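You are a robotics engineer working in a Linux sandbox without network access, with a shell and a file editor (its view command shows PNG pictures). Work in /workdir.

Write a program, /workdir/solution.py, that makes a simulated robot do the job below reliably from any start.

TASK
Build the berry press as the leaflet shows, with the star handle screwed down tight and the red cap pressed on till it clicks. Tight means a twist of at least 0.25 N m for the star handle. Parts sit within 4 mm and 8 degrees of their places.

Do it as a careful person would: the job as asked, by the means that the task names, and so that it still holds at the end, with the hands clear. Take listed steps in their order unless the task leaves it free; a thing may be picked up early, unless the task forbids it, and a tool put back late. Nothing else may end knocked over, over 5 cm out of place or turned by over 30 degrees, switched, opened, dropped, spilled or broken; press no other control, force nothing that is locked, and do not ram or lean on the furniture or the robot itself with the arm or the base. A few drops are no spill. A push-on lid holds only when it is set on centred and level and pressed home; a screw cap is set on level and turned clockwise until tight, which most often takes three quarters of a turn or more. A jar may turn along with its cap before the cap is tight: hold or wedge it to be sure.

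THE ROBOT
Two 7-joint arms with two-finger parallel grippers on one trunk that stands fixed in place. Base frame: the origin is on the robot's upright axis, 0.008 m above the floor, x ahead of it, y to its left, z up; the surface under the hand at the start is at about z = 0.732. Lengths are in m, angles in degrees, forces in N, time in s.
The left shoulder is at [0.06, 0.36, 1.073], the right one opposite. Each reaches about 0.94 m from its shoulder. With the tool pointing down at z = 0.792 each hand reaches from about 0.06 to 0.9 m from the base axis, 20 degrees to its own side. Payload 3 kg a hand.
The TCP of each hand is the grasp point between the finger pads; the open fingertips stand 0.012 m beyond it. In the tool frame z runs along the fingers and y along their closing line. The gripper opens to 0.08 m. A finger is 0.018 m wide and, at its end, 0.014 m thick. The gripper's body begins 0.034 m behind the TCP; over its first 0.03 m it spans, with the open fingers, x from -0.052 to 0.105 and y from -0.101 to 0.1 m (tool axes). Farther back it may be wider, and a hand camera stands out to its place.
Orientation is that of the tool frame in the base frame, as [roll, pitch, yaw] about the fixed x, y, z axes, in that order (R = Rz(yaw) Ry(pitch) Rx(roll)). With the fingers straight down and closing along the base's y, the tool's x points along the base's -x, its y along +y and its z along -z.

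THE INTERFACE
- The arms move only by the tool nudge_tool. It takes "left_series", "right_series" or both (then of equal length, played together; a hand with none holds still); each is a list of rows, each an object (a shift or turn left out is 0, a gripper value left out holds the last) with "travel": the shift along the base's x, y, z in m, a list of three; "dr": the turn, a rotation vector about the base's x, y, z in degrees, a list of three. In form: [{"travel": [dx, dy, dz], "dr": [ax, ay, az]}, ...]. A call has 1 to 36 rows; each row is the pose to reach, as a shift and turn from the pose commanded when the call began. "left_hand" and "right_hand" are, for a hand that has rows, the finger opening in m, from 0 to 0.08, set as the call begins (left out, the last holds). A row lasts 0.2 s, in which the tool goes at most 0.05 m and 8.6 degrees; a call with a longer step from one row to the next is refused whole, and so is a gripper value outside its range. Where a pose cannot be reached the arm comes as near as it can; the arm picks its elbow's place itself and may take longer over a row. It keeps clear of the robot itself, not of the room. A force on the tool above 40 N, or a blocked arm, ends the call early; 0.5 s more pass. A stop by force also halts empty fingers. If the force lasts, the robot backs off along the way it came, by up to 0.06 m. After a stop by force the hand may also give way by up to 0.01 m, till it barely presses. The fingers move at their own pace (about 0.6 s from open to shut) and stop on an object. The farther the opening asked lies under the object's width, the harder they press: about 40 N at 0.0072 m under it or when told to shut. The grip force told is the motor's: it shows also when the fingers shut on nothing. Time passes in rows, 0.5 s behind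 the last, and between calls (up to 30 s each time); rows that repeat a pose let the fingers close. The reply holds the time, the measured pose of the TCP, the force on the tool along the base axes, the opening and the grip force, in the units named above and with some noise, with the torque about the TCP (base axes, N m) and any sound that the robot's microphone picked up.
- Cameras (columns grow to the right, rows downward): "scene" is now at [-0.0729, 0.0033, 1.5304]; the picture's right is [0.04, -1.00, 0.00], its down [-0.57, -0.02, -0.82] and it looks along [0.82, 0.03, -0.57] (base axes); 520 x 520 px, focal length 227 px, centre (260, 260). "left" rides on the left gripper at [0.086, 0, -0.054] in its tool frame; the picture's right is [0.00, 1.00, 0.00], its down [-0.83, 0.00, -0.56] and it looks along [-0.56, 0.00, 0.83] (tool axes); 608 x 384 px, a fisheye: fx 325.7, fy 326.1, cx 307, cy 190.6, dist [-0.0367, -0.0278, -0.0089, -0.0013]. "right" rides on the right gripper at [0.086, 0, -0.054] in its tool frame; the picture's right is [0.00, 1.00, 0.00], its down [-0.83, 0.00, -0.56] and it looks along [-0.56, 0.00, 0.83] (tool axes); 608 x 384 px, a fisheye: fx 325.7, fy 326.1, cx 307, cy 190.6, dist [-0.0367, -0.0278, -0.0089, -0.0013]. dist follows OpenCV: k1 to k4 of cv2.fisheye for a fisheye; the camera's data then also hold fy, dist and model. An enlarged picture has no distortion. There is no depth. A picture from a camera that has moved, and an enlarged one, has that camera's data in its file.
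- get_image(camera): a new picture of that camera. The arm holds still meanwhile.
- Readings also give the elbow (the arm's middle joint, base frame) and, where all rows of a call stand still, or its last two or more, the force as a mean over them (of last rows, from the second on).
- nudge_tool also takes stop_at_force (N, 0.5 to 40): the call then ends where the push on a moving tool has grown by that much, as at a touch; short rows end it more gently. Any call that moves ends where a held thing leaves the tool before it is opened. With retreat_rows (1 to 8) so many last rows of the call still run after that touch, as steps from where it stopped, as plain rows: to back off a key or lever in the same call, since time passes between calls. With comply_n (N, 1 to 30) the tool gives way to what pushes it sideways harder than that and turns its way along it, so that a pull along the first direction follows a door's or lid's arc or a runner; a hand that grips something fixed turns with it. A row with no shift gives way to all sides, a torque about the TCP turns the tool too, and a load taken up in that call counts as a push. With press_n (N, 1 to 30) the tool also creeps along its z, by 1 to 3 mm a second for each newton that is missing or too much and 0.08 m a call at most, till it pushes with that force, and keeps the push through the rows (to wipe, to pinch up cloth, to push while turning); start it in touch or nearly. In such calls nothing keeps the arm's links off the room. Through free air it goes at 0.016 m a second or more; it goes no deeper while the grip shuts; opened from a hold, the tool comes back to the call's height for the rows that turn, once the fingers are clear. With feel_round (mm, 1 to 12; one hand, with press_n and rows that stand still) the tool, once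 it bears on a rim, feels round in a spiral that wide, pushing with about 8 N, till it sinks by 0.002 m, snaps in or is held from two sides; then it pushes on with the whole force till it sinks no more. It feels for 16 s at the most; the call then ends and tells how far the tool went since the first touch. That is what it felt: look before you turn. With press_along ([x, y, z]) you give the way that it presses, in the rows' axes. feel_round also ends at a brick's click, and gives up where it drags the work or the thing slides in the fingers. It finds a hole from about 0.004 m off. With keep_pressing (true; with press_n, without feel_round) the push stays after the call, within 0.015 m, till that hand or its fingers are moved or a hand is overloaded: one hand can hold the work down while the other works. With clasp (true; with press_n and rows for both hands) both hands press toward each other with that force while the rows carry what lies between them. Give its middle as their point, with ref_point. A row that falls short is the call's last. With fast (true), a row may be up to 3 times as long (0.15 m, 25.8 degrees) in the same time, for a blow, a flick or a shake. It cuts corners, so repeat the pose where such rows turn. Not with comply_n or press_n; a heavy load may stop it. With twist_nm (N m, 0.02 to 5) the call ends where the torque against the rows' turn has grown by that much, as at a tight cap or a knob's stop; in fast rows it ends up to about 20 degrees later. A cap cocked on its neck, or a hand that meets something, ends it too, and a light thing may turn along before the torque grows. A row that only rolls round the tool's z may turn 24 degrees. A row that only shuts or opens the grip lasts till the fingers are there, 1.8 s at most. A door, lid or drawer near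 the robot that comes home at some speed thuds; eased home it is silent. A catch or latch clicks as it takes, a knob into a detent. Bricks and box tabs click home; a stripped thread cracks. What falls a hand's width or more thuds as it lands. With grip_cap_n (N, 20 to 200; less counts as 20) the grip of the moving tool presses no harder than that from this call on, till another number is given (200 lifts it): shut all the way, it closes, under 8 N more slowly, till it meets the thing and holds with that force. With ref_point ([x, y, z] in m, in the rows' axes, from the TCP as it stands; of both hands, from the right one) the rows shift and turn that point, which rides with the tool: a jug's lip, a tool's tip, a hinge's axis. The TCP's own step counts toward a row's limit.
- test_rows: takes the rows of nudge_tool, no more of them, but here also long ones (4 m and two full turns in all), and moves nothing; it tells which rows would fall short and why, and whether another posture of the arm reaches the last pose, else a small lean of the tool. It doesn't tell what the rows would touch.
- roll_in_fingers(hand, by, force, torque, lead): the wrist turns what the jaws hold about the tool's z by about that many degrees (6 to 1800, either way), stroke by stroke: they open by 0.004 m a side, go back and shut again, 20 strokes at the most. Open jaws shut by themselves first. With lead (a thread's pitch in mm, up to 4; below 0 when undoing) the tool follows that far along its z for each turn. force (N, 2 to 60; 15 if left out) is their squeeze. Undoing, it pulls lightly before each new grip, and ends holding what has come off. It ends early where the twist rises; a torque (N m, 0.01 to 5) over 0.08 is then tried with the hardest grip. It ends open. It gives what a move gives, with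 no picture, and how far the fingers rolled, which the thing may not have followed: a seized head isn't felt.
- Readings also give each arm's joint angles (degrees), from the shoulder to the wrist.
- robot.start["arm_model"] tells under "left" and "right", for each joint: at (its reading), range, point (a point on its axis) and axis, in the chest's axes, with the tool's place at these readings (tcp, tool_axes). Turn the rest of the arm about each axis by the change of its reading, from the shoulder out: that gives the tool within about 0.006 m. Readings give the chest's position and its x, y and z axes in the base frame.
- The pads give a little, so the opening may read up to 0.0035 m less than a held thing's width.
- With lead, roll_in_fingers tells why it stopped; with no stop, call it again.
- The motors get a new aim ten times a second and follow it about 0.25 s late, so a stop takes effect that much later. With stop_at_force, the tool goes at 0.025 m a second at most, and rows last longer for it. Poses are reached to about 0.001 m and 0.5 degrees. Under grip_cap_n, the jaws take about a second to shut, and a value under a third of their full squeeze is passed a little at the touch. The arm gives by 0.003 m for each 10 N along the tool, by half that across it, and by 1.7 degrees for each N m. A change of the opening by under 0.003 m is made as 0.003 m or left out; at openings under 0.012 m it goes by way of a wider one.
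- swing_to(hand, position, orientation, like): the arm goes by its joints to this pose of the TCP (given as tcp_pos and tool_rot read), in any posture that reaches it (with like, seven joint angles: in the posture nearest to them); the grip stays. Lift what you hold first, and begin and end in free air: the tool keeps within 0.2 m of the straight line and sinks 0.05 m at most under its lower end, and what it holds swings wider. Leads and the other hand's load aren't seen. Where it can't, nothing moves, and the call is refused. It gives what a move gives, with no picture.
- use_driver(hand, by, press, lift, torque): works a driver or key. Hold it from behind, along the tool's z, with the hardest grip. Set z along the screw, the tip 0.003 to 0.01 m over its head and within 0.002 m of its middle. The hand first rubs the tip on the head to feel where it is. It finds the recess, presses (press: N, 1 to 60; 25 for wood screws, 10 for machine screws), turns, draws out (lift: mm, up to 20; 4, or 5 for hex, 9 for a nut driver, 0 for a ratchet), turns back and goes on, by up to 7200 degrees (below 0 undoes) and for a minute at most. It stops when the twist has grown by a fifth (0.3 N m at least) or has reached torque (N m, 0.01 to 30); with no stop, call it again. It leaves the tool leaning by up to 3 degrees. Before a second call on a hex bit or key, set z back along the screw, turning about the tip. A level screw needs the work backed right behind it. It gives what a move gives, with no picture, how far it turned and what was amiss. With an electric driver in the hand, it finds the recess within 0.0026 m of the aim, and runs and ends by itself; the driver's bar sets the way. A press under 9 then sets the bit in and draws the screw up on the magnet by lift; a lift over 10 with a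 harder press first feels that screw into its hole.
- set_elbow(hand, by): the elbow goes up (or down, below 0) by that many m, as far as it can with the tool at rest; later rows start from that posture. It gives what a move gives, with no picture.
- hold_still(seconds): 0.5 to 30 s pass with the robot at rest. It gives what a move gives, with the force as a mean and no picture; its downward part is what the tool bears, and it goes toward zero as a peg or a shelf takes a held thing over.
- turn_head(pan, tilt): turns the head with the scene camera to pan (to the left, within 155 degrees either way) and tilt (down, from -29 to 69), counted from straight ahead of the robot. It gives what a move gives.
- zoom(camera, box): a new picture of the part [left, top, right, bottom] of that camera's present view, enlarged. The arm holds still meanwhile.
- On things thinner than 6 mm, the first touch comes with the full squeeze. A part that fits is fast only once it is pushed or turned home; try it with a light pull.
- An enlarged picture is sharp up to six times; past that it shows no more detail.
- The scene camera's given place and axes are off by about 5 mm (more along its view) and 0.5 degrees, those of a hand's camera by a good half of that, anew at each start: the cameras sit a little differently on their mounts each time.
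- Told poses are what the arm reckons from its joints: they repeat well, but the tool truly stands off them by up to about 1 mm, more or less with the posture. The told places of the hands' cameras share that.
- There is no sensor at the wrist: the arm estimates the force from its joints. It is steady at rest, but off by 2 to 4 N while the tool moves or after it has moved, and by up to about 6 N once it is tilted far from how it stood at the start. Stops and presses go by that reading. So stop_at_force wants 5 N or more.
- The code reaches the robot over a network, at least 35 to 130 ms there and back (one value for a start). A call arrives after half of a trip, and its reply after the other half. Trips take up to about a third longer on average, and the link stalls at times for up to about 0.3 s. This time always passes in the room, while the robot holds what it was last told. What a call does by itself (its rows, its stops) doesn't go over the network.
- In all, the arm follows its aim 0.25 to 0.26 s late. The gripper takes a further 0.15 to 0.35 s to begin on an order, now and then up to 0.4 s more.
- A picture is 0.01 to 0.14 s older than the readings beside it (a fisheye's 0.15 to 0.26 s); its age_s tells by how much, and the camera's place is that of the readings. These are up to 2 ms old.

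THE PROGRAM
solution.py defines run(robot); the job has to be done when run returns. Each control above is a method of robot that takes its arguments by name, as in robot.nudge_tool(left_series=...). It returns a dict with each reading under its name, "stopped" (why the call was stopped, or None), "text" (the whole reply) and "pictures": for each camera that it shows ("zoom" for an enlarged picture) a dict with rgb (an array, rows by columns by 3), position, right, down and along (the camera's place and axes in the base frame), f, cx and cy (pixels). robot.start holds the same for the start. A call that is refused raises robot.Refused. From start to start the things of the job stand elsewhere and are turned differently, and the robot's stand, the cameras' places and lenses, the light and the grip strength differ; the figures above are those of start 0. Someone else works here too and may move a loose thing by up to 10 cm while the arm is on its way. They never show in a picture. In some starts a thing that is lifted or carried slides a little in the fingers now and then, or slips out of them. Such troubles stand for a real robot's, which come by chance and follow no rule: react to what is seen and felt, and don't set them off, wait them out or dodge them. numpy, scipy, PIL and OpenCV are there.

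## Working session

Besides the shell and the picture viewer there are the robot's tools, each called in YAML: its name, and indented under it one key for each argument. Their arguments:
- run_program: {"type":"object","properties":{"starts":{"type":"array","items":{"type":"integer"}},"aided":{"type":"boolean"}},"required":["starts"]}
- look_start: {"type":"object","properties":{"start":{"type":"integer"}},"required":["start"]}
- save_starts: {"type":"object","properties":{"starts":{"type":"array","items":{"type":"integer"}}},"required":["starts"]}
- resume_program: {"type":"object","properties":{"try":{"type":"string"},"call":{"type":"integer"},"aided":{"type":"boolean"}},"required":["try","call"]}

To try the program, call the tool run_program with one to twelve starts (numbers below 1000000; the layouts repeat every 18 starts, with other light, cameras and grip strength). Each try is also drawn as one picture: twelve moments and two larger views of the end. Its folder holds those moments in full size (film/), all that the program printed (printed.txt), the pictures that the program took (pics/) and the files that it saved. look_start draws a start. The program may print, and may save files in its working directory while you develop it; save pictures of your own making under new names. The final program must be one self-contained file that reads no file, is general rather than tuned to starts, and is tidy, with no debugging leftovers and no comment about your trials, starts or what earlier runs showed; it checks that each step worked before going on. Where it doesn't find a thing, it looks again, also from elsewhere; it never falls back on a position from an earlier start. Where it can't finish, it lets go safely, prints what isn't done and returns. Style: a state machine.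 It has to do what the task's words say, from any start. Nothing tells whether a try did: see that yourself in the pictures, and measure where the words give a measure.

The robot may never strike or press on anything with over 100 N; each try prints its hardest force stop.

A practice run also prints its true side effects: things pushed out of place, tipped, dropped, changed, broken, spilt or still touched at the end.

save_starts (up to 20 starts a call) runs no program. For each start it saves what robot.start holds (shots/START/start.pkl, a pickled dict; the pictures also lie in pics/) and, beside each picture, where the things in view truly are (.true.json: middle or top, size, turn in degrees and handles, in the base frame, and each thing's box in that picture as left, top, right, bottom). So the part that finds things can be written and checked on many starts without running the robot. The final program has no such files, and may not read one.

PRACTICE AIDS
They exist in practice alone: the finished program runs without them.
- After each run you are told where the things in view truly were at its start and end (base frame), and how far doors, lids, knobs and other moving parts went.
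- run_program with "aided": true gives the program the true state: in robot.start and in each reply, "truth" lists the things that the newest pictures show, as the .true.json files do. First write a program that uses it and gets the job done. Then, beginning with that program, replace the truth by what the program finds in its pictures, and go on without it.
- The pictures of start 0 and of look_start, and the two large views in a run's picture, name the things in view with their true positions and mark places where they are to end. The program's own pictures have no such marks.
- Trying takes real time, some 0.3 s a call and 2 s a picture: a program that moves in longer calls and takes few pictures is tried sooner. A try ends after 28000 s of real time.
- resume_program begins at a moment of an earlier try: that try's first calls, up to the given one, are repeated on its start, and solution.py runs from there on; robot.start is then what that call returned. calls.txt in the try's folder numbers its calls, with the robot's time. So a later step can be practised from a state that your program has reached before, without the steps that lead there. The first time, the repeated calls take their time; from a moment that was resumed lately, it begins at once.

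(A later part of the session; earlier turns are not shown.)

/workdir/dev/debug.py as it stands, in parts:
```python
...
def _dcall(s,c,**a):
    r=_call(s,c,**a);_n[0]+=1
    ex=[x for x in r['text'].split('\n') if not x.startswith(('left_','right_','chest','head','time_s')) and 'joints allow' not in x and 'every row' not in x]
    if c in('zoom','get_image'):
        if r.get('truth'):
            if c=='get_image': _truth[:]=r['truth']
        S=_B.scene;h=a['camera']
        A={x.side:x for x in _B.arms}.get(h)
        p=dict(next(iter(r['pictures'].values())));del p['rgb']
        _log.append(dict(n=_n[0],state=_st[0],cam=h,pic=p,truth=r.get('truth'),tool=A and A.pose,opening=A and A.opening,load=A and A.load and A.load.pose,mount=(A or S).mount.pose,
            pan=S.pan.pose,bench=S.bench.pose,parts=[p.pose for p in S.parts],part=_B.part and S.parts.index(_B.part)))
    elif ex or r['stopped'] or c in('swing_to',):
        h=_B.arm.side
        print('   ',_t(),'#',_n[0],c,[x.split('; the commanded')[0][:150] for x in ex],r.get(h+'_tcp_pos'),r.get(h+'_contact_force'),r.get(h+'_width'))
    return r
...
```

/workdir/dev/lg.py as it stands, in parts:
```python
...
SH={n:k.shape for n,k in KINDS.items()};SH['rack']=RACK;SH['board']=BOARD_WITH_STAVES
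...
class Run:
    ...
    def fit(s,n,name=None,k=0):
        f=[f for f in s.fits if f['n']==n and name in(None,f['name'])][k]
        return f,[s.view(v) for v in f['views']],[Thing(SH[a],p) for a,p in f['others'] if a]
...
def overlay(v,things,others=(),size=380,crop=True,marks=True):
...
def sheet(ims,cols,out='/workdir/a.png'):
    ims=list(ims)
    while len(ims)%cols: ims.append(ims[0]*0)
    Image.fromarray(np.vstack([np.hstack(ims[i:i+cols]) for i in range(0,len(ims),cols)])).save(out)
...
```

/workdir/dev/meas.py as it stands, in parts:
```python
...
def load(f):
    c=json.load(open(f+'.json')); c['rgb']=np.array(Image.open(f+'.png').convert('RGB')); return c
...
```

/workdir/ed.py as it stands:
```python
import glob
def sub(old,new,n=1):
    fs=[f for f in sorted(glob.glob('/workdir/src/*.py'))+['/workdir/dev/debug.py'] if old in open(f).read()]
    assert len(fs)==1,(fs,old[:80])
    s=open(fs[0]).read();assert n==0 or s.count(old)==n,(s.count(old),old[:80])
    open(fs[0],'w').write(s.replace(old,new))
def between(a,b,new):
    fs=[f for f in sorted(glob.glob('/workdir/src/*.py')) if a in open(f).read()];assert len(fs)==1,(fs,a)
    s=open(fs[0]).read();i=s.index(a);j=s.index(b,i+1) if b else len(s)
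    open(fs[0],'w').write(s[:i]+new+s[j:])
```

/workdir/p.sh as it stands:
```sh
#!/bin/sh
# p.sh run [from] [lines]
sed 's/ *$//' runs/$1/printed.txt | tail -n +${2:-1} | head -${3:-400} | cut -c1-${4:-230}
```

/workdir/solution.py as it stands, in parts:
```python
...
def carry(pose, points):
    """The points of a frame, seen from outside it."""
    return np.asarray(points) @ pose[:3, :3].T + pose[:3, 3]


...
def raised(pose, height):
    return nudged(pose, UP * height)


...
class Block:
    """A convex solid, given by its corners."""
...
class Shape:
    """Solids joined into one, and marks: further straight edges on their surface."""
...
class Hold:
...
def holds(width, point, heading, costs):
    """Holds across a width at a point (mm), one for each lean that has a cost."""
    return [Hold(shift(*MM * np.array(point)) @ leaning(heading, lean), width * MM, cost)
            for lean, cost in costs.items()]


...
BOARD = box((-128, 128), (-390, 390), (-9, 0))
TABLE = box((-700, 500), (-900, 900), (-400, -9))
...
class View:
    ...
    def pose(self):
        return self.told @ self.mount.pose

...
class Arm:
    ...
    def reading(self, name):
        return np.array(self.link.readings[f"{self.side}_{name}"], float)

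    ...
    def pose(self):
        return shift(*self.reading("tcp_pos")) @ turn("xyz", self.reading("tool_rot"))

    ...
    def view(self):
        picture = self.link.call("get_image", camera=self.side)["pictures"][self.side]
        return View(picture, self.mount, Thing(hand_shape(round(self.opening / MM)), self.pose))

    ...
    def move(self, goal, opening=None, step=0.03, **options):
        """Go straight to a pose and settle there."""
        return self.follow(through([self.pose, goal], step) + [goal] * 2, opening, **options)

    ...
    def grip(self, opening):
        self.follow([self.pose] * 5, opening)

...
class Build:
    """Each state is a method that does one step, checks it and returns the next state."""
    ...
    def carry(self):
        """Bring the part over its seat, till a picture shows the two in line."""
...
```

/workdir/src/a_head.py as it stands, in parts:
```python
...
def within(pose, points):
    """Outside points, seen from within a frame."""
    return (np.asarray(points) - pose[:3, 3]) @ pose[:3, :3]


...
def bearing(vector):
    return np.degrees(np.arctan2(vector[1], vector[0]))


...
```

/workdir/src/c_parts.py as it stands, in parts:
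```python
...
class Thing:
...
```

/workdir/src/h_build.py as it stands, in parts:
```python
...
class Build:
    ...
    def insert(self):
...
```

run_program:
  starts: [0,1,3,5]
  aided: true

```text
start 0: the program ran to its end; ended at 1499 s after 905 calls; force stops 0; side effects: none; picture: runs/018_start0/film.png
truly, at the start (base frame, m): berry press pan middle [0.654, 0.003, 0.826], turned -84.0 degrees; oak stave middle [0.695, 0.153, 0.786], turned -84.0 degrees; oak stave middle [0.69, 0.205, 0.786], turned -84.0 degrees; oak stave middle [0.685, 0.257, 0.786], turned -84.0 degrees; oak stave middle [0.679, 0.308, 0.786], turned -84.0 degrees; oak stave middle [0.596, 0.143, 0.786], turned -84.0 degrees; oak stave middle [0.591, 0.195, 0.786], turned -84.0 degrees; oak stave middle [0.585, 0.246, 0.786], turned -84.0 degrees; oak stave middle [0.58, 0.298, 0.786], turned -84.0 degrees; basket hoop middle [0.734, -0.169, 0.75], turned -84.0 degrees; pressing plate middle [0.742, -0.358, 0.762], turned -84.0 degrees; spacer block middle [0.625, -0.408, 0.76], turned 82.0 degrees; thrust washer middle [0.616, -0.198, 0.746], turned 47.0 degrees; star handle middle [0.586, -0.315, 0.753], turned 3.0 degrees; spindle cap middle [0.532, 0.273, 0.751], turned -131.0 degrees; berry press leaflet middle [0.951, -0.24, 0.865], turned -78.0 degrees
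truly, at the end (base frame, m): berry press pan middle [0.654, 0.003, 0.826], turned -84.0 degrees; oak stave middle [0.637, -0.031, 0.798], turned -129.0 degrees; oak stave middle [0.709, 0.009, 0.799], turned -174.0 degrees; oak stave middle [0.631, 0.032, 0.799], turned -39.0 degrees; oak stave middle [0.661, 0.048, 0.799], turned 96.0 degrees; oak stave middle [0.7, -0.022, 0.798], turned -39.0 degrees; oak stave middle [0.671, -0.042, 0.798], turned 96.0 degrees; oak stave middle [0.62, 0.0, 0.798], turned 6.0 degrees; oak stave middle [0.693, 0.038, 0.799], turned 51.0 degrees; basket hoop middle [0.661, 0.001, 0.832], turned -77.0 degrees; pressing plate middle [0.742, -0.358, 0.762], turned -84.0 degrees; spacer block middle [0.625, -0.409, 0.76], turned 82.0 degrees; thrust washer middle [0.616, -0.198, 0.746], turned 47.0 degrees; star handle middle [0.586, -0.315, 0.753], turned 3.0 degrees; spindle cap middle [0.532, 0.273, 0.751], turned -131.0 degrees

start 1: the program ran to its end; ended at 2075 s after 959 calls; force stops 0; side effects: none; picture: runs/018_start1/film.png
truly, at the start (base frame, m): berry press pan middle [0.739, 0.089, 0.831], turned -86.0 degrees; oak stave middle [0.785, 0.238, 0.791], turned -86.0 degrees; oak stave middle [0.781, 0.29, 0.791], turned -86.0 degrees; oak stave middle [0.777, 0.342, 0.791], turned -86.0 degrees; oak stave middle [0.773, 0.394, 0.791], turned -86.0 degrees; oak stave middle [0.685, 0.231, 0.791], turned -86.0 degrees; oak stave middle [0.681, 0.283, 0.791], turned -86.0 degrees; oak stave middle [0.677, 0.335, 0.791], turned -86.0 degrees; oak stave middle [0.673, 0.386, 0.791], turned -86.0 degrees; basket hoop middle [0.814, -0.085, 0.755], turned -86.0 degrees; pressing plate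 middle [0.87, -0.23, 0.767], turned -37.0 degrees; spacer block middle [0.657, -0.06, 0.768], turned 113.0 degrees; thrust washer middle [0.71, -0.187, 0.751], turned 30.0 degrees; star handle middle [0.635, -0.309, 0.749], turned 26.0 degrees; spindle cap middle [0.63, 0.346, 0.756], turned -91.0 degrees; press parts board middle [0.746, 0.09, 0.748], turned -86.0 degrees
truly, at the end (base frame, m): berry press pan middle [0.739, 0.09, 0.831], turned -86.0 degrees; oak stave middle [0.721, 0.056, 0.803], turned 50.0 degrees; oak stave middle [0.716, 0.12, 0.803], turned 138.0 degrees; oak stave middle [0.795, 0.094, 0.803], turned -176.0 degrees; oak stave middle [0.78, 0.125, 0.803], turned -131.0 degrees; oak stave middle [0.705, 0.087, 0.803], turned 4.0 degrees; oak stave middle [0.747, 0.136, 0.803], turned 94.0 degrees; oak stave middle [0.785, 0.062, 0.803], turned 139.0 degrees; oak stave middle [0.754, 0.046, 0.803], turned 94.0 degrees; basket hoop middle [0.748, 0.094, 0.849], turned -108.0 degrees; pressing plate middle [0.87, -0.23, 0.767], turned -37.0 degrees; spacer block middle [0.657, -0.06, 0.768], turned 113.0 degrees; thrust washer middle [0.71, -0.187, 0.751], turned 30.0 degrees; star handle middle [0.635, -0.309, 0.749], turned 26.0 degrees; spindle cap middle [0.63, 0.346, 0.756], turned -91.0 degrees

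start 3: the program ran to its end; ended at 1406 s after 808 calls; force stops 0; side effects: none; picture: runs/018_start3/film.png
truly, at the start (base frame, m): berry press pan middle [0.696, 0.09, 0.827], turned -92.0 degrees; oak stave middle [0.757, 0.233, 0.787], turned -92.0 degrees; oak stave middle [0.759, 0.285, 0.787], turned -92.0 degrees; oak stave middle [0.76, 0.337, 0.787], turned -92.0 degrees; oak stave middle [0.762, 0.389, 0.787], turned -92.0 degrees; oak stave middle [0.657, 0.236, 0.787], turned -92.0 degrees; oak stave middle [0.659, 0.288, 0.787], turned -92.0 degrees; oak stave middle [0.66, 0.34, 0.787], turned -92.0 degrees; oak stave middle [0.662, 0.392, 0.787], turned -92.0 degrees; basket hoop middle [0.781, -0.109, 0.751], turned -7.0 degrees; pressing plate middle [0.713, -0.266, 0.763], turned -81.0 degrees; spacer block middle [0.575, -0.043, 0.764], turned 61.0 degrees; thrust washer middle [0.658, -0.078, 0.747], turned 77.0 degrees; star handle middle [0.593, -0.212, 0.754], turned 15.0 degrees; spindle cap middle [0.699, 0.318, 0.752], turned -85.0 degrees; berry press leaflet middle [0.964, -0.173, 0.865], turned -93.0 degrees
truly, at the end (base frame, m): berry press pan middle [0.696, 0.091, 0.827], turned -92.0 degrees; oak stave middle [0.663, 0.092, 0.799], turned 178.0 degrees; oak stave middle [0.741, 0.122, 0.799], turned -137.0 degrees; oak stave middle [0.709, 0.136, 0.799], turned -91.0 degrees; oak stave middle [0.676, 0.123, 0.799], turned -47.0 degrees; oak stave middle [0.754, 0.088, 0.799], turned -2.0 degrees; oak stave middle [0.739, 0.057, 0.799], turned 133.0 degrees; oak stave middle [0.706, 0.045, 0.799], turned 88.0 degrees; oak stave middle [0.674, 0.059, 0.799], turned 43.0 degrees; basket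 hoop middle [0.709, 0.088, 0.817], turned 17.0 degrees; pressing plate middle [0.713, -0.266, 0.763], turned -81.0 degrees; spacer block middle [0.575, -0.043, 0.764], turned 61.0 degrees; thrust washer middle [0.658, -0.077, 0.747], turned 77.0 degrees; star handle middle [0.593, -0.212, 0.754], turned 15.0 degrees; spindle cap middle [0.699, 0.318, 0.752], turned -85.0 degrees

start 5: the program ran to its end; ended at 1112 s after 789 calls; force stops 0; side effects: none; picture: runs/018_start5/film.png
truly, at the start (base frame, m): berry press pan middle [0.651, -0.08, 0.826], turned -95.0 degrees; oak stave middle [0.721, 0.06, 0.786], turned -95.0 degrees; oak stave middle [0.725, 0.112, 0.786], turned -95.0 degrees; oak stave middle [0.73, 0.163, 0.786], turned -95.0 degrees; oak stave middle [0.734, 0.215, 0.786], turned -95.0 degrees; oak stave middle [0.621, 0.069, 0.786], turned -95.0 degrees; oak stave middle [0.626, 0.12, 0.786], turned -95.0 degrees; oak stave middle [0.63, 0.172, 0.786], turned -95.0 degrees; oak stave middle [0.635, 0.224, 0.786], turned -95.0 degrees; basket hoop middle [0.697, -0.264, 0.75], turned -95.0 degrees; pressing plate middle [0.653, -0.486, 0.759], turned 7.0 degrees; spacer block middle [0.585, -0.246, 0.763], turned -179.0 degrees; thrust washer middle [0.528, -0.239, 0.746], turned -169.0 degrees; star handle middle [0.697, -0.392, 0.753], turned -5.0 degrees; spindle cap middle [0.809, 0.247, 0.751], turned 83.0 degrees; berry press leaflet middle [0.893, -0.402, 0.865], turned -94.0 degrees
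truly, at the end (base frame, m): berry press pan middle [0.651, -0.08, 0.826], turned -95.0 degrees; oak stave middle [0.618, -0.076, 0.798], turned 175.0 degrees; oak stave middle [0.634, -0.045, 0.798], turned 130.0 degrees; oak stave middle [0.697, -0.052, 0.798], turned -140.0 degrees; oak stave middle [0.667, -0.037, 0.798], turned -95.0 degrees; oak stave middle [0.691, -0.115, 0.798], turned -50.0 degrees; oak stave middle [0.707, -0.085, 0.798], turned -5.0 degrees; oak stave middle [0.628, -0.111, 0.798], turned -140.0 degrees; oak stave middle [0.659, -0.125, 0.798], turned 85.0 degrees; basket hoop middle [0.658, -0.084, 0.84], turned -67.0 degrees; pressing plate middle [0.653, -0.486, 0.759], turned 7.0 degrees; spacer block middle [0.585, -0.245, 0.763], turned -179.0 degrees; thrust washer middle [0.528, -0.239, 0.746], turned -169.0 degrees; star handle middle [0.697, -0.392, 0.753], turned -5.0 degrees; spindle cap middle [0.809, 0.247, 0.751], turned 83.0 degrees
```

```bash
cd /workdir; for s in 0 1 3 5; do echo == $s; grep -nE '^[a-z_]+: |Not done|Traceback|Error' runs/018_start$s/printed.txt | cut -c1-150; done; n=$(grep -n 'APPROACH hoop' runs/018_start3/printed.txt | head -1 | cut -d: -f1); ./p.sh 018_start3 $n 70
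```

```text
== 0
75:inspect: the stave is not where it should be
216:settle: the hoop does not settle on its posts
243:settle: the hoop does not settle on its posts
270:settle: the hoop does not settle on its posts
297:settle: the hoop does not settle on its posts
324:settle: the hoop does not settle on its posts
351:settle: the hoop does not settle on its posts
353:Not done: pressing plate, spacer, washer, star handle, red cap
== 1
35:inspect: the stave is not where it should be
189:pick: the hoop is not in the fingers
233:settle: the hoop does not settle on its posts
260:settle: the hoop does not settle on its posts
287:settle: the hoop does not settle on its posts
314:settle: the hoop does not settle on its posts
341:settle: the hoop does not settle on its posts
368:settle: the hoop does not settle on its posts
377:Not done: pressing plate, spacer, washer, star handle, red cap
== 3
176:settle: the hoop does not settle on its posts
203:settle: the hoop does not settle on its posts
230:settle: the hoop does not settle on its posts
257:settle: the hoop does not settle on its posts
284:settle: the hoop does not settle on its posts
311:settle: the hoop does not settle on its posts
313:Not done: pressing plate, spacer, washer, star handle, red cap
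== 5
25:pick: the stave is not in the fingers
63:carry: swing_to was refused: it found no way there; nothing moved
72:carry: swing_to was refused: it found no way there; nothing moved
81:carry: swing_to was refused: it found no way there; nothing moved
90:park: swing_to was refused: it found no way there; nothing moved
99:carry: swing_to was refused: it found no way there; nothing moved
252:settle: the hoop does not settle on its posts
279:settle: the hoop does not settle on its posts
306:settle: the hoop does not settle on its posts
333:settle: the hoop does not settle on its posts
360:settle: the hoop does not settle on its posts
387:settle: the hoop does not settle on its posts
389:Not done: pressing plate, spacer, washer, star handle, red cap
406.5 # 257 APPROACH hoop l [  40   25  -25  121   13   17 -172] w 0.08 cpu 45
      #263 fit hoop v1 q0.87 moved [-0.4 -0.9  1.1] [ 0.7 -0.2  0. ] tilt 1/0 err [-0.5 -0.8  0.4]
      #266 fit hoop v2 q0.85 moved [ 0.2 -0.2 -0.1] [0.5 0.2 0. ] tilt 1/0 err [-0.3 -1.   0.3]
426.1 # 266 PICK hoop r [ 34  47 -13  94 -61  40 -59] w 0.0326 cpu 48 cost 0.46 lift 0 hold 0
      #271 fit hoop v1 q0.94 moved [1.6 0.4 1.7] [-0.3  0.2  0.1] tilt 0/0 err [ 0.5 -0.3  0.5]
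      #271 fit hoop v1 q0.93 moved [2.2 0.3 2.3] [-0.4 -0.9 -0.1] tilt 1/0 err [ 1.2 -0.8  0.5]
435.6 # 271 CARRY hoop r [ 34  49 -13  93 -61  39 -59] w 0.0044 cpu 48
      #274 fit hoop v1 q0.96 moved [-0.7  0.3 -0.2] [-0.  -0.  -0.1] tilt 0/0 err [-0.8  0.2  0.4]
      #274 fit hoop v1 q0.96 moved [-0.8  0.3 -0.4] [-0.1  0.8 -0.2] tilt 1/0 err [-1.   0.2  0.5]
      #274 fit pan v1 q0.82 moved [-0.2  0.3 -0.1] [ 0. -0. -0.] tilt 0/0 err [-0.4  0.1  0.1]
440.9 # 275 INSERT hoop r [ 42  42  -8  94 -67  33 -71] w 0.0044 cpu 49 cost 2.72 lift 32 hold -1
446.3 # 278 INSPECT hoop r [ 42  38  -6  95 -64  36 -75] w 0.0114 cpu 49
      misfit [ 0.3 32.   0.1]
      #284 fit pan v2 q0.84 moved [ 0.4 -0.  -0. ] [ 0.  -0.  -0.1] tilt 0/0 err [-0.   0.1  0.1]
      #284 fit hoop v2 q0.88 moved [ 1.6 -3.1 -8.5] [-0.8 -0.2 -0. ] tilt 1/1 err [ 0.5 -0.7  1.2]
      misfit [3.7 1.1 0.9]
450.8 # 284 SETTLE hoop r [ 44  32  -6 106 -70  36 -67] w 0.0796 cpu 50
      misfit [3.7 1.1 0.9]
      #300 fit pan v2 q0.84 moved [ 0.  -0.2 -0. ] [-0.   0.   0.1] tilt 0/0 err [ 0.  -0.1  0. ]
      #300 fit hoop v2 q0.87 moved [-0.1  0.5  0.1] [-0.3 -0.3  0. ] tilt 1/1 err [ 0.4 -1.3  0.5]
      misfit [3.1 0.5 1.3]
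      misfit [3.1 0.5 1.3]
      #315 fit pan v2 q0.84 moved [ 0.1 -0.2 -0.1] [ 0.   0.  -0.1] tilt 0/0 err [ 0.1 -0.3 -0. ]
      #315 fit hoop v2 q0.91 moved [-0.4  0.4  0.3] [-0.1 -0.3  0. ] tilt 1/1 err [ 0.1 -1.1  0.4]
      misfit [2.6 0.4 1.5]
      misfit [2.6 0.4 1.5]
      #330 fit pan v2 q0.86 moved [-0.3  0.2 -0.1] [-0.   0.   0.1] tilt 0/0 err [-0.2 -0.1 -0.1]
      #330 fit hoop v2 q0.88 moved [ 0.  -0.   0.1] [ 0.2  0.1 -0. ] tilt 1/1 err [ 0.8 -0.9  0.2]
      misfit [2.6 0.3 1.3]
      misfit [2.6 0.3 1.3]
      #345 fit pan v2 q0.83 moved [ 0.2 -0.1  0. ] [-0.  0.  0.] tilt 0/0 err [-0.  -0.2 -0. ]
      #345 fit hoop v2 q0.90 moved [-0.2  0.1  0.5] [-0.1 -0.4 -0. ] tilt 2/1 err [ 0.7 -0.9  0.6]
      misfit [2.4 0.6 1.5]
      misfit [2.4 0.6 1.5]
      #359 fit pan v2 q0.82 moved [-0.2 -0.1 -0.1] [-0. -0. -0.] tilt 0/0 err [-0.3 -0.3 -0.1]
      #359 fit hoop v2 q0.90 moved [ 0.  -0.1  0.2] [-0.2  0.5 -0. ] tilt 1/1 err [-0.5 -1.1  0.2]
      misfit [2.5 0.4 1.5]
      misfit [2.5 0.4 1.5]
      #372 fit pan v2 q0.81 moved [-0.1  0.2 -0. ] [-0.  -0.   0.1] tilt 0/0 err [-0.4 -0.2 -0.2]
      #372 fit hoop v2 q0.92 moved [-0.   0.   0.2] [-0.1 -0.1  0. ] tilt 2/1 err [-0.6 -0.9  0.2]
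      misfit [2.5 0.3 1.6]
settle: the hoop does not settle on its posts
636.5 # 372 RECOVER hoop r [ 15  35  21 102  12  34 -67] w 0.08 cpu 57
640.1 # 374 SETTLE hoop r [ 14  30  22 101  12  40 -65] w 0.08 cpu 57
      misfit [2.5 0.3 1.6]
      #387 fit pan v2 q0.78 moved [ 0.1 -0.2 -0. ] [-0.  -0.   0.1] tilt 0/0 err [-0.3 -0.4 -0.2]
      #387 fit hoop v2 q0.89 moved [ 0.1 -0.2  0.4] [0.1 0.  0. ] tilt 2/1 err [-0.4 -1.4  0.3]
      misfit [2.8 0.5 1.6]
      misfit [2.8 0.5 1.6]
      #400 fit pan v2 q0.80 moved [ 0.1  0.2 -0. ] [-0.   0.  -0.1] tilt 0/0 err [-0.2 -0.2 -0.2]
      #400 fit hoop v2 q0.89 moved [-0.   0.2  0.2] [0.  0.1 0. ] tilt 2/1 err [-0.3 -1.   0.2]
      misfit [2.6 0.4 1.5]
      misfit [2.6 0.4 1.5]
      #413 fit pan v2 q0.81 moved [-0.2  0.1 -0.1] [-0.  0.  0.] tilt 0/0 err [-0.4 -0.1 -0.3]
      #413 fit hoop v2 q0.90 moved [ 0.1 -0.2  0.1] [-0.1  0.2 -0. ] tilt 2/1 err [-0.5 -1.1 -0. ]
      misfit [2.8 0.3 1.6]
      misfit [2.8 0.3 1.6]
      #426 fit pan v2 q0.79 moved [-0.1  0.1 -0.1] [-0.  0.  0.] tilt 0/0 err [-0.5  0.  -0.4]
      #426 fit hoop v2 q0.91 moved [-0.1 -0.   0.2] [ 0.  -0.1  0. ] tilt 2/1 err [-0.6 -1.  -0.1]
      misfit [2.8 0.3 1.6]
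      misfit [2.8 0.3 1.6]
      #439 fit pan v2 q0.79 moved [ 0.2 -0.1 -0.1] [-0.  0. -0.] tilt 0/0 err [-0.3 -0.1 -0.4]
      #439 fit hoop v2 q0.89 moved [0.1 0.  0.1] [-0.1  0.1  0. ] tilt 2/1 err [-0.4 -1.1 -0.2]
      misfit [2.8 0.2 1.7]
      misfit [2.8 0.2 1.7]
      #452 fit pan v2 q0.79 moved [-0.1  0.1  0.1] [-0. -0.  0.] tilt 0/0 err [-0.4  0.  -0.3]
      #452 fit hoop v2 q0.92 moved [-0.1 -0.1  0.7] [ 0.1 -0.   0. ] tilt 2/1 err [-0.5 -1.   0.4]
      misfit [2.8 0.7 1.6]
settle: the hoop does not settle on its posts
731.3 # 452 RECOVER hoop r [ 15  34  21 102  12  34 -67] w 0.08 cpu 63
```

View /workdir/runs/018_start0/film.png

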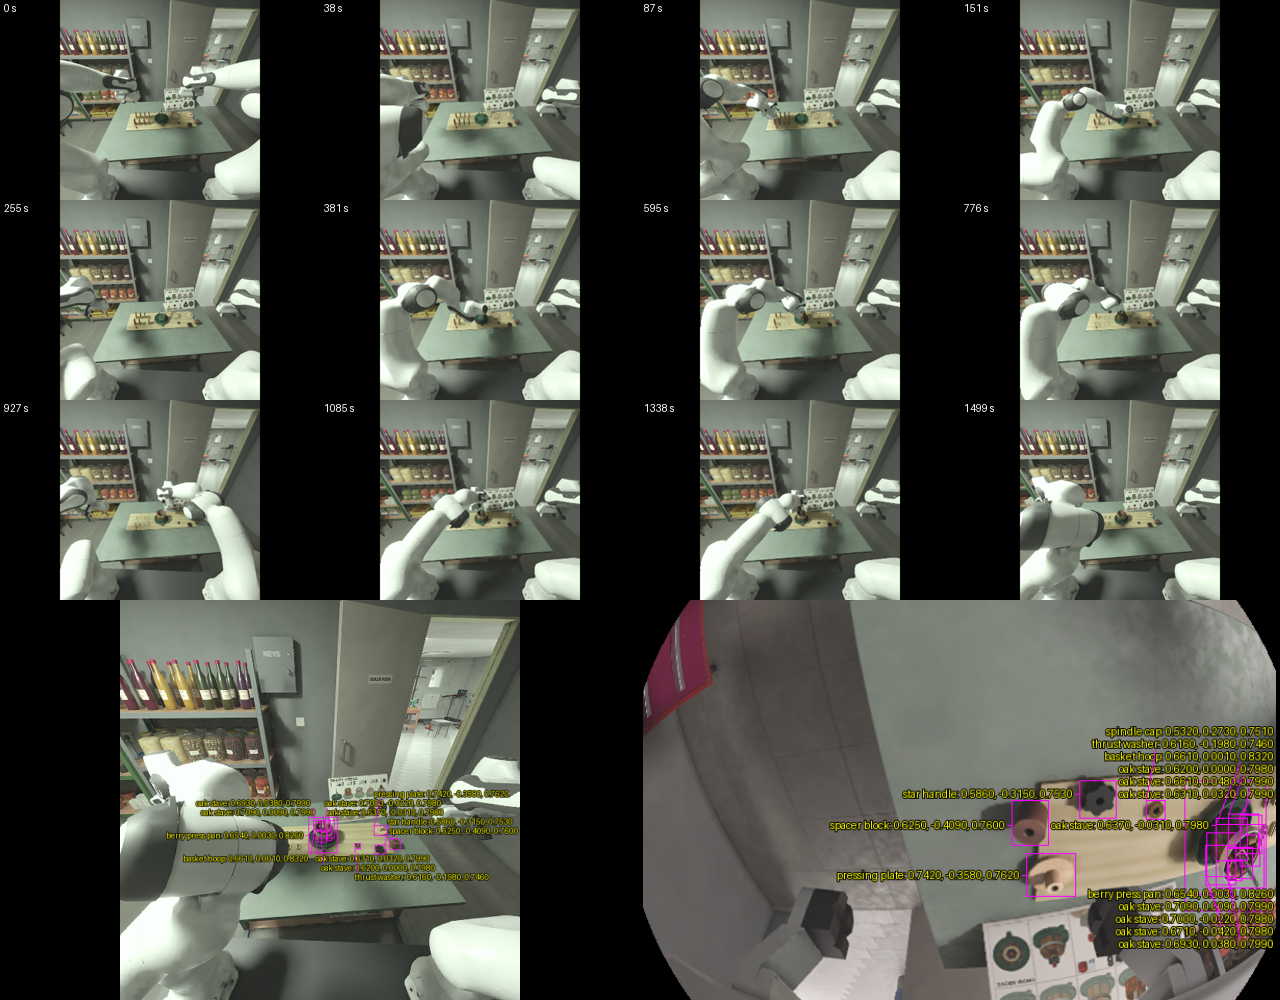

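```bash
cd /workdir && for s in 0 1 5; do echo == $s; n=$(grep -n 'INSERT hoop' runs/018_start$s/printed.txt | head -1 | cut -d: -f1); ./p.sh 018_start$s $n 34 | grep -v 'fit pan' | uniq; done; sed -n '425,450p' runs/018_start0/calls.txt | cut -c1-250
```

```text
== 0
908.6 # 481 INSERT hoop r [ 42  38 -24 101  70  68  48] w 0.0041 cpu 288 cost 2.59 lift 32 hold -1
914.2 # 484 INSPECT hoop r [ 42  34 -24 102  67  69  51] w 0.0111 cpu 288
      misfit [ 0.4 32.2  0.1]
      #490 fit hoop v2 q0.93 moved [-2.6  4.  12.6] [-1.7 -2.9  0. ] tilt 3/4 err [-0.2 -0.9 -0.8]
      misfit [ 3.7 22.3  3.3]
918.9 # 490 SETTLE hoop r [ 40  32 -27 106  66  72  46] w 0.0799 cpu 290
      misfit [ 3.7 22.3  3.3]
      #502 fit hoop v2 q0.92 moved [-0.8  0.2 16. ] [-0.8 -1.2 -0. ] tilt 5/5 err [ 0.3 -0.2 -0.4]
      misfit [ 4.3 22.7  4.7]
      #513 fit hoop v2 q0.91 moved [ 0.1 -0.  16.1] [0.1 0.1 0. ] tilt 5/5 err [ 0.3  0.1 -0.2]
      misfit [ 4.3 22.9  4.6]
      #524 fit hoop v2 q0.92 moved [-0.6  0.1 15.6] [ 0.1 -0.3  0. ] tilt 5/5 err [-0.4  0.  -0.8]
      misfit [ 4.8 22.5  4.8]
      #535 fit hoop v2 q0.93 moved [-0.4 -0.3 16.2] [-0.2 -0.6 -0. ] tilt 5/5 err [-0.  -0.4 -0.3]
      misfit [ 4.9 22.9  5.4]
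      #546 fit hoop v2 q0.93 moved [-0.2  0.  15.8] [0.2 0.1 0. ] tilt 5/5 err [ 0.   0.1 -0.6]
      misfit [ 5.  22.7  5.2]
      #557 fit hoop v2 q0.92 moved [-1.4 -5.5  7.1] [ 7.1 -2.8  0. ] tilt 9/8 err [-0.4  1.4 -1.4]
      misfit [ 5.5 14.   8.9]
settle: the hoop does not settle on its posts
1013.6 # 557 RECOVER hoop r [  39   24  -17  104   15   56 -126] w 0.0799 cpu 296
1017.5 # 559 SETTLE hoop r [  39   21  -17  102   13   62 -125] w 0.0799 cpu 296
== 1
807.1 # 462 INSERT hoop r [19 50 14 82 50 42 76] w 0.0038 cpu 198 cost 2.65 lift 30 hold -1
812.9 # 465 INSPECT hoop r [18 46 14 83 50 44 77] w 0.0118 cpu 198
      misfit [ 1.1 30.6  0.4]
      #471 fit hoop v2 q0.90 moved [-2.8  3.1 18.7] [-1.6 -1.9  0. ] tilt 3/3 err [ 0.3 -0.  -0.2]
      misfit [ 5.  27.9  2.9]
817.4 # 471 SETTLE hoop r [13 40 15 94 53 43 70] w 0.0797 cpu 199
      misfit [ 5.  27.9  2.9]
      #483 fit hoop v2 q0.95 moved [-0.1 -0.2 19.8] [ 0.1  0.  -0. ] tilt 3/3 err [ 0.4 -0.7  0.1]
      misfit [ 4.9 28.2  2.8]
      #496 fit hoop v2 q0.94 moved [ 0.   0.1 20. ] [-0.4 -0.2 -0. ] tilt 3/3 err [ 0.4 -0.7  0.5]
      misfit [ 5.  28.4  3.2]
      #509 fit hoop v2 q0.95 moved [ 0.1 -0.1 20.3] [-0.1 -0.1 -0. ] tilt 3/3 err [ 0.7 -0.8  1. ]
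      misfit [ 4.8 28.8  3.4]
      #522 fit hoop v2 q0.96 moved [ 0.   0.1 20. ] [-0.1 -0.1  0. ] tilt 3/3 err [ 0.6 -0.9  0.8]
      misfit [ 4.9 28.6  3.5]
      #535 fit hoop v2 q0.94 moved [-0.1  0.1 19.6] [0.4 0.  0. ] tilt 3/3 err [ 0.3 -0.8  0.5]
      misfit [ 5.  28.2  3.2]
      #548 fit hoop v2 q0.94 moved [ 0.1 -0.2 20. ] [-0.3 -0.1 -0. ] tilt 3/3 err [ 0.5 -0.6  0.8]
      misfit [ 4.8 28.5  3.5]
settle: the hoop does not settle on its posts
1014.7 # 548 RECOVER hoop r [ -14   57   51  103  -44    0 -169] w 0.08 cpu 206
1018.4 # 550 SETTLE hoop r [ -18   54   57  104  -43    5 -169] w 0.08 cpu 206
== 5
538.0 # 364 INSERT hoop r [ 32  42 -25  93  55  85  35] w 0.0042 cpu 77 cost 2.49 lift 32 hold -1
543.2 # 367 INSPECT hoop r [ 32  38 -25  94  53  86  38] w 0.0112 cpu 77
      misfit [ 0.5 33.2  0.2]
      #373 fit hoop v2 q0.96 moved [-4.3  3.3 17.3] [-1.4 -2.8  0. ] tilt 3/3 err [ 0.2 -0.3 -0.6]
      misfit [ 5.1 27.2  3.3]
547.6 # 373 SETTLE hoop r [ 29  40 -28  92  52  90  34] w 0.08 cpu 78
      misfit [ 5.1 27.2  3.3]
      #385 fit hoop v2 q0.87 moved [-0.6 -0.3 18.6] [ 0.3 -0.8 -0. ] tilt 4/4 err [ 0.9  0.4 -1.2]
      misfit [ 5.5 26.8  4. ]
      #396 fit hoop v2 q0.86 moved [ 0.1  0.2 19. ] [-0.1 -0.   0. ] tilt 4/4 err [ 0.2 -0.7 -1. ]
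      misfit [ 5.4 27.   4. ]
      #407 fit hoop v2 q0.86 moved [ 0.4  0.  19.3] [ 0.2 -0.1  0. ] tilt 4/4 err [ 0.6 -0.7 -0.6]
      misfit [ 5.1 27.4  4.1]
      #418 fit hoop v2 q0.85 moved [-0.1 -0.1 19. ] [-0.3 -0.  -0. ] tilt 4/4 err [ 0.5 -0.7 -0.8]
      misfit [ 5.1 27.2  4.2]
      #429 fit hoop v2 q0.89 moved [ 0.3  0.2 19. ] [0.3 0.1 0. ] tilt 4/4 err [ 0.5 -0.4 -0.8]
      misfit [ 4.9 27.2  4. ]
      #440 fit hoop v2 q0.86 moved [-0.1  0.2 19. ] [-0.1  0.3  0. ] tilt 4/3 err [ 0.6 -0.4 -0.8]
      misfit [ 5.1 27.2  3.7]
settle: the hoop does not settle on its posts
640.2 # 440 RECOVER hoop r [  30   42   -1   77    5   66 -148] w 0.08 cpu 86
643.9 # 442 SETTLE hoop r [  30   39   -1   74    4   71 -147] w 0.08 cpu 86
425 788.5 s zoom
426 788.6 s zoom
427 788.7 s zoom
428 788.8 s zoom
429 788.9 s zoom
430 789.0 s zoom
431 789.1 s zoom
432 790.3 s test_rows
433 795.7 s nudge_tool
434 795.8 s get_image
435 796.1 s test_rows
436 804.0 s nudge_tool
437 807.0 s nudge_tool
438 807.0 s get_image
439 827.7 s test_rows
440 832.9 s nudge_tool
441 833.0 s get_image
442 833.4 s test_rows
443 839.0 s nudge_tool
444 839.1 s get_image
445 840.5 s nudge_tool
446 843.7 s nudge_tool
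447 845.7 s nudge_tool
448 847.9 s nudge_tool
449 848.0 s get_image
450 848.7 s test_rows
```

```bash
cd /workdir && cat > dev/v1.py <<'E'
import sys;sys.path.insert(0,'dev')
from lg import *
ims=[]
for r,ns in (('018_start5',(373,385)),('018_start1',(471,483)),('018_start0',(490,557))):
    R=Run(r)
    for n in ns:
        f,V,O=R.fit(n,'hoop')
        ims+=[overlay(v,[Thing(SH['hoop'],f['pose'])],O,marks=False,size=420) for v in V[:1]]
        l=R.log[n];P=l['pan']
        T=l['truth']
        print(r,n)
        for t in T:
            if 'stave' in t['name'] or 'hoop' in t['name']:
                q=within(P,t['centre'])*1000
                print('  ',t['name'],round(bearing(q)),round(norm(q[:2]),1),round(q[2],1),t['tilt'])
sheet(ims,3)
E
python dev/v1.py
```

```text
018_start5 373
   oak stave -91 45.8 56.8 0
   oak stave -136 46.7 56.8 0
   oak stave 136 45.9 56.8 1
   oak stave -179 46.3 56.8 0
   oak stave 44 43.6 56.8 3
   oak stave 90 44.7 56.8 3
   oak stave -45 46.3 56.8 0
   oak stave 0 44.0 56.8 3
   basket hoop -120 5.5 102.8 3
018_start5 385
   oak stave -91 45.8 56.8 0
   oak stave -135 46.5 56.8 0
   oak stave 135 45.0 56.8 2
   oak stave -179 46.1 56.8 0
   oak stave 44 43.8 56.8 3
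   oak stave 90 44.7 56.8 3
   oak stave -44 46.5 56.8 0
   oak stave 0 44.3 56.8 3
   basket hoop -104 5.8 102.8 4
018_start1 471
   oak stave -47 46.1 57.1 0
   oak stave -135 46.7 57.1 0
   oak stave 90 43.2 57.1 3
   oak stave 136 44.7 57.1 0
   oak stave -91 47.1 57.1 0
   oak stave -179 46.1 57.1 0
   oak stave 45 43.4 57.1 3
   oak stave -2 44.2 57.1 3
   basket hoop -139 5.5 103.1 3
018_start1 483
   oak stave -46 46.0 57.1 0
   oak stave -134 46.5 57.1 0
   oak stave 90 43.4 57.1 3
   oak stave 136 44.8 57.1 0
   oak stave -91 46.8 57.1 0
   oak stave -179 46.0 57.1 0
   oak stave 45 43.7 57.1 3
   oak stave -2 44.3 57.1 3
   basket hoop -140 5.3 103.1 3
018_start0 490
   oak stave -46 44.9 57.1 1
   oak stave 91 45.4 57.1 1
   oak stave -136 46.7 56.1 0
   oak stave 180 47.0 56.1 0
   oak stave 46 44.4 57.1 2
   oak stave 1 42.6 57.1 3
   oak stave -91 46.2 56.1 0
   oak stave 136 45.4 57.1 2
   basket hoop -163 5.1 98.1 4
018_start0 557
   oak stave -45 45.8 56.3 0
   oak stave 90 43.6 57.3 4
   oak stave -134 44.1 57.3 3
   oak stave -180 43.5 57.3 3
   oak stave 46 43.5 56.3 4
   oak stave 1 47.0 56.3 0
   oak stave -90 45.9 56.3 0
   oak stave 135 43.1 57.3 4
   basket hoop -57 6.0 90.3 8
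```

View /workdir/a.png

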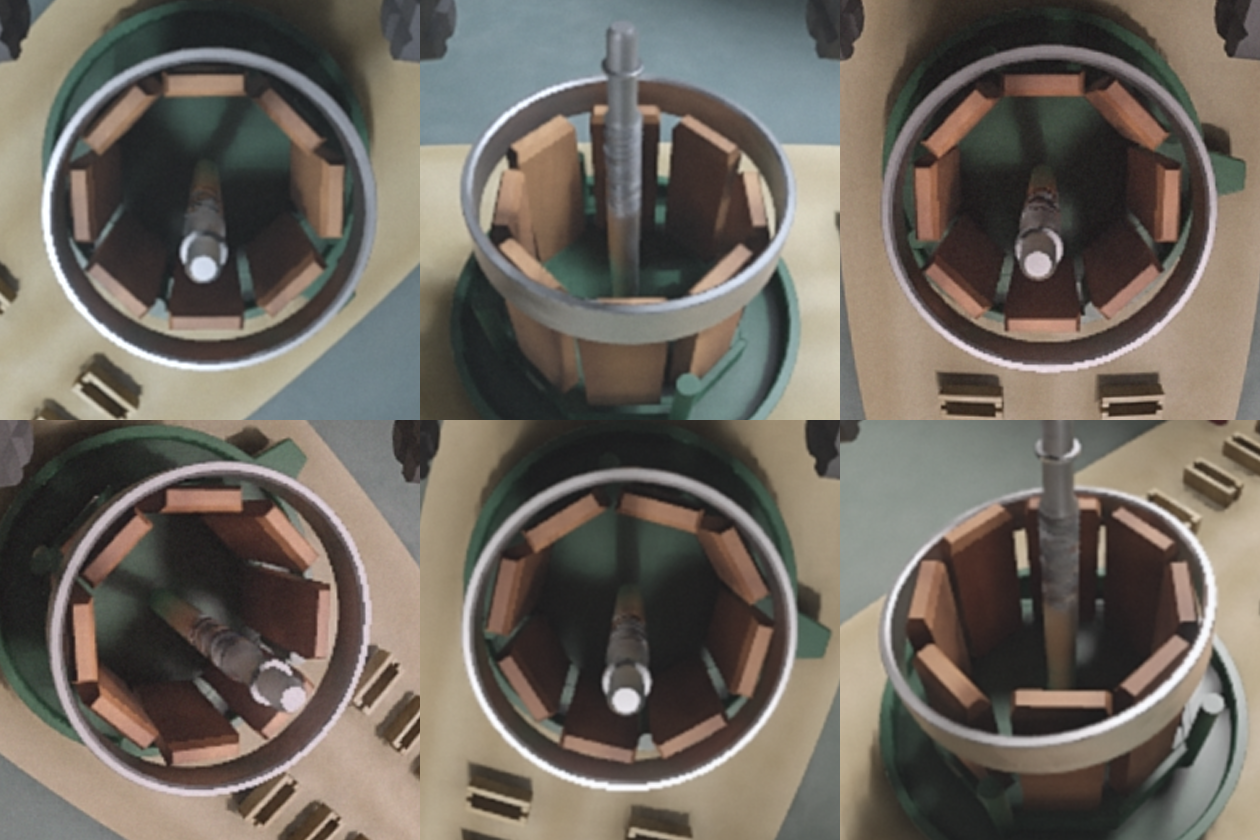

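```bash
cd /workdir && sed -n '360,372p' runs/018_start5/calls.txt; cat > dev/mkres.py <<'E'
"""mkres.py RUN CALL script.py : solution.py = src + debug + state at that call + script (defines go(B))"""
import sys,pickle,glob,base64
run,call,script=sys.argv[1],int(sys.argv[2]),sys.argv[3]
log=[l for l in pickle.load(open(f'/workdir/runs/{run}/log.pkl','rb')) if l['n']<=call]
st=dict(log[-1]);st['mounts']={l['cam']:l['mount'] for l in log};st.pop('truth');st.pop('pic')
st['mounts']={**log[0].get('mounts',{}),**st['mounts']}
s=''.join(open(f).read() for f in sorted(glob.glob('/workdir/src/[a-h]_*.py')))+open('/workdir/dev/debug.py').read()
s+=f'''
import base64
_S=pickle.loads(base64.b64decode({base64.b64encode(pickle.dumps(st))!r}))
def show(B,tag='',names=('stave','hoop')):
    B.arm.view();o=[]
    for t in sorted(_truth,key=lambda t:(t['name'],bearing(within(B.scene.pan.pose,t['centre'])))):
        if t['name'].split()[-1] in names:
            q=within(B.scene.pan.pose,t['centre'])*1000
            o.append(f"{{bearing(q):.0f}}:{{norm(q[:2]):.1f}}/{{t['tilt']}}" if 'stave' in t['name'] else f"{{t['name'].split()[-1]}} {{bearing(q):.0f}}:{{norm(q[:2]):.1f}} z{{q[2]:.0f}} t{{t['tilt']}} y{{t['yaw']}} |")
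    print(_n[0],tag,' '.join(o),'F',B.arm.reading('contact_force'),'w',B.arm.opening)
def run(robot):
    global _B
    robot.start.setdefault('arm_model',None)
    B=_B=Build(robot);S=B.scene;_n[0]={call}
    S.pan.pose=_S['pan'];S.bench.pose=S.rack.pose=_S['bench'];S.mount.pose=_S['mounts']['scene']
    if _S.get('leaflet') is not None: S.bench.shape=Shape(BOARD,TABLE,Block(_S['leaflet']))
    for a in B.arms:
        a.mount.pose=_S['mounts'][a.side]
        if a.side==_S['cam']: B.arm=a
    for p,q in zip(S.parts,_S['parts']):
        p.pose=q
        if q is not None:
            seat=min(p.kind.seats,key=lambda s:norm(carry(S.pan.pose,s[:3,3])-p.place))
            if norm((carry(S.pan.pose,seat[:3,3])-p.place)[:2])<.012: p.seat,p.mounted=seat,True
    if _S['part'] is not None: B.part=S.parts[_S['part']]
    if _S['load'] is not None:
        B.arm.load=Thing(B.part.shape,_S['load']);B.hold=Hold(inv(_S['load']),B.part.kind.holds[0].width,0)
    B.fallback=B.find
    try: go(B)
    except Exception: print(traceback.format_exc())
    if _log: _log[0]['mounts']=_S['mounts']
    pickle.dump(_log,open('log.pkl','wb'));pickle.dump(_fits,open('fits.pkl','wb'))
    print(' '*2500)
def states(B,state,until=()):
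    B.survey=state
    for u in until: setattr(B,u,lambda:None)
    B.run()
'''+open(script).read()
open('/workdir/solution.py','w').write(s)
E
python - <<'E'
from ed import *
sub("pan=S.pan.pose,bench=","leaflet=np.unique(np.vstack(S.bench.shape.solids[2].lines),axis=0)*1000,pan=S.pan.pose,bench=")
E
cat > dev/x1.py <<'E'
def go(B):
    a=B.arm;print('grip at',bearing(within(B.scene.pan.pose,a.pose[:3,3])),'heading',bearing((inv(B.scene.pan.pose)@a.pose)[:3,2]))
    show(B,'held')
    a.grip(.0114);show(B,'open')
    for k in range(6):
        a.move(raised(a.pose,.004));show(B,'up')
E
python dev/mkres.py 018_start5 365 dev/x1.py
```

```text
360 532.8 s get_image
361 533.1 s test_rows
362 536.3 s nudge_tool
363 536.3 s get_image
364 538.0 s nudge_tool
365 539.5 s nudge_tool
366 541.2 s nudge_tool
367 543.2 s nudge_tool
368 543.4 s test_rows
369 545.5 s nudge_tool
370 545.6 s get_image
371 545.9 s test_rows
372 547.6 s nudge_tool
```

resume_program:
  try: "runs/018_start5"
  call: 365
  aided: true

```text
start 5: the program ran to its end; ended at 545 s after 15 calls; force stops 1, the hardest at 120 N; side effects: none; picture: runs/019_start5/film.png
truly, at the start (base frame, m): berry press pan middle [0.651, -0.08, 0.826], turned -95.0 degrees; oak stave middle [0.721, 0.06, 0.786], turned -95.0 degrees; oak stave middle [0.725, 0.112, 0.786], turned -95.0 degrees; oak stave middle [0.73, 0.163, 0.786], turned -95.0 degrees; oak stave middle [0.734, 0.215, 0.786], turned -95.0 degrees; oak stave middle [0.621, 0.069, 0.786], turned -95.0 degrees; oak stave middle [0.626, 0.12, 0.786], turned -95.0 degrees; oak stave middle [0.63, 0.172, 0.786], turned -95.0 degrees; oak stave middle [0.635, 0.224, 0.786], turned -95.0 degrees; basket hoop middle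 [0.697, -0.264, 0.75], turned -95.0 degrees; pressing plate middle [0.653, -0.486, 0.759], turned 7.0 degrees; spacer block middle [0.585, -0.246, 0.763], turned -179.0 degrees; thrust washer middle [0.528, -0.239, 0.746], turned -169.0 degrees; star handle middle [0.697, -0.392, 0.753], turned -5.0 degrees; spindle cap middle [0.809, 0.247, 0.751], turned 83.0 degrees; berry press leaflet middle [0.893, -0.402, 0.865], turned -94.0 degrees
truly, at the end (base frame, m): berry press pan middle [0.651, -0.08, 0.826], turned -95.0 degrees; oak stave middle [0.721, 0.063, 0.786], turned -95.0 degrees; oak stave middle [0.726, 0.115, 0.786], turned -95.0 degrees; oak stave middle [0.731, 0.171, 0.785], turned -95.0 degrees; oak stave middle [0.668, -0.035, 0.798], turned -95.0 degrees; oak stave middle [0.667, 0.078, 0.753], turned 117.0 degrees; oak stave middle [0.626, 0.121, 0.786], turned -95.0 degrees; oak stave middle [0.628, -0.111, 0.798], turned -140.0 degrees; oak stave middle [0.659, -0.126, 0.798], turned 85.0 degrees; basket hoop middle [0.697, -0.264, 0.75], turned -95.0 degrees; pressing plate middle [0.653, -0.486, 0.759], turned 7.0 degrees; spacer block middle [0.585, -0.245, 0.763], turned -179.0 degrees; thrust washer middle [0.528, -0.239, 0.746], turned -169.0 degrees; star handle middle [0.697, -0.392, 0.753], turned -5.0 degrees; spindle cap middle [0.809, 0.247, 0.751], turned 83.0 degrees; press parts board middle [0.658, -0.08, 0.743], turned -95.0 degrees
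```

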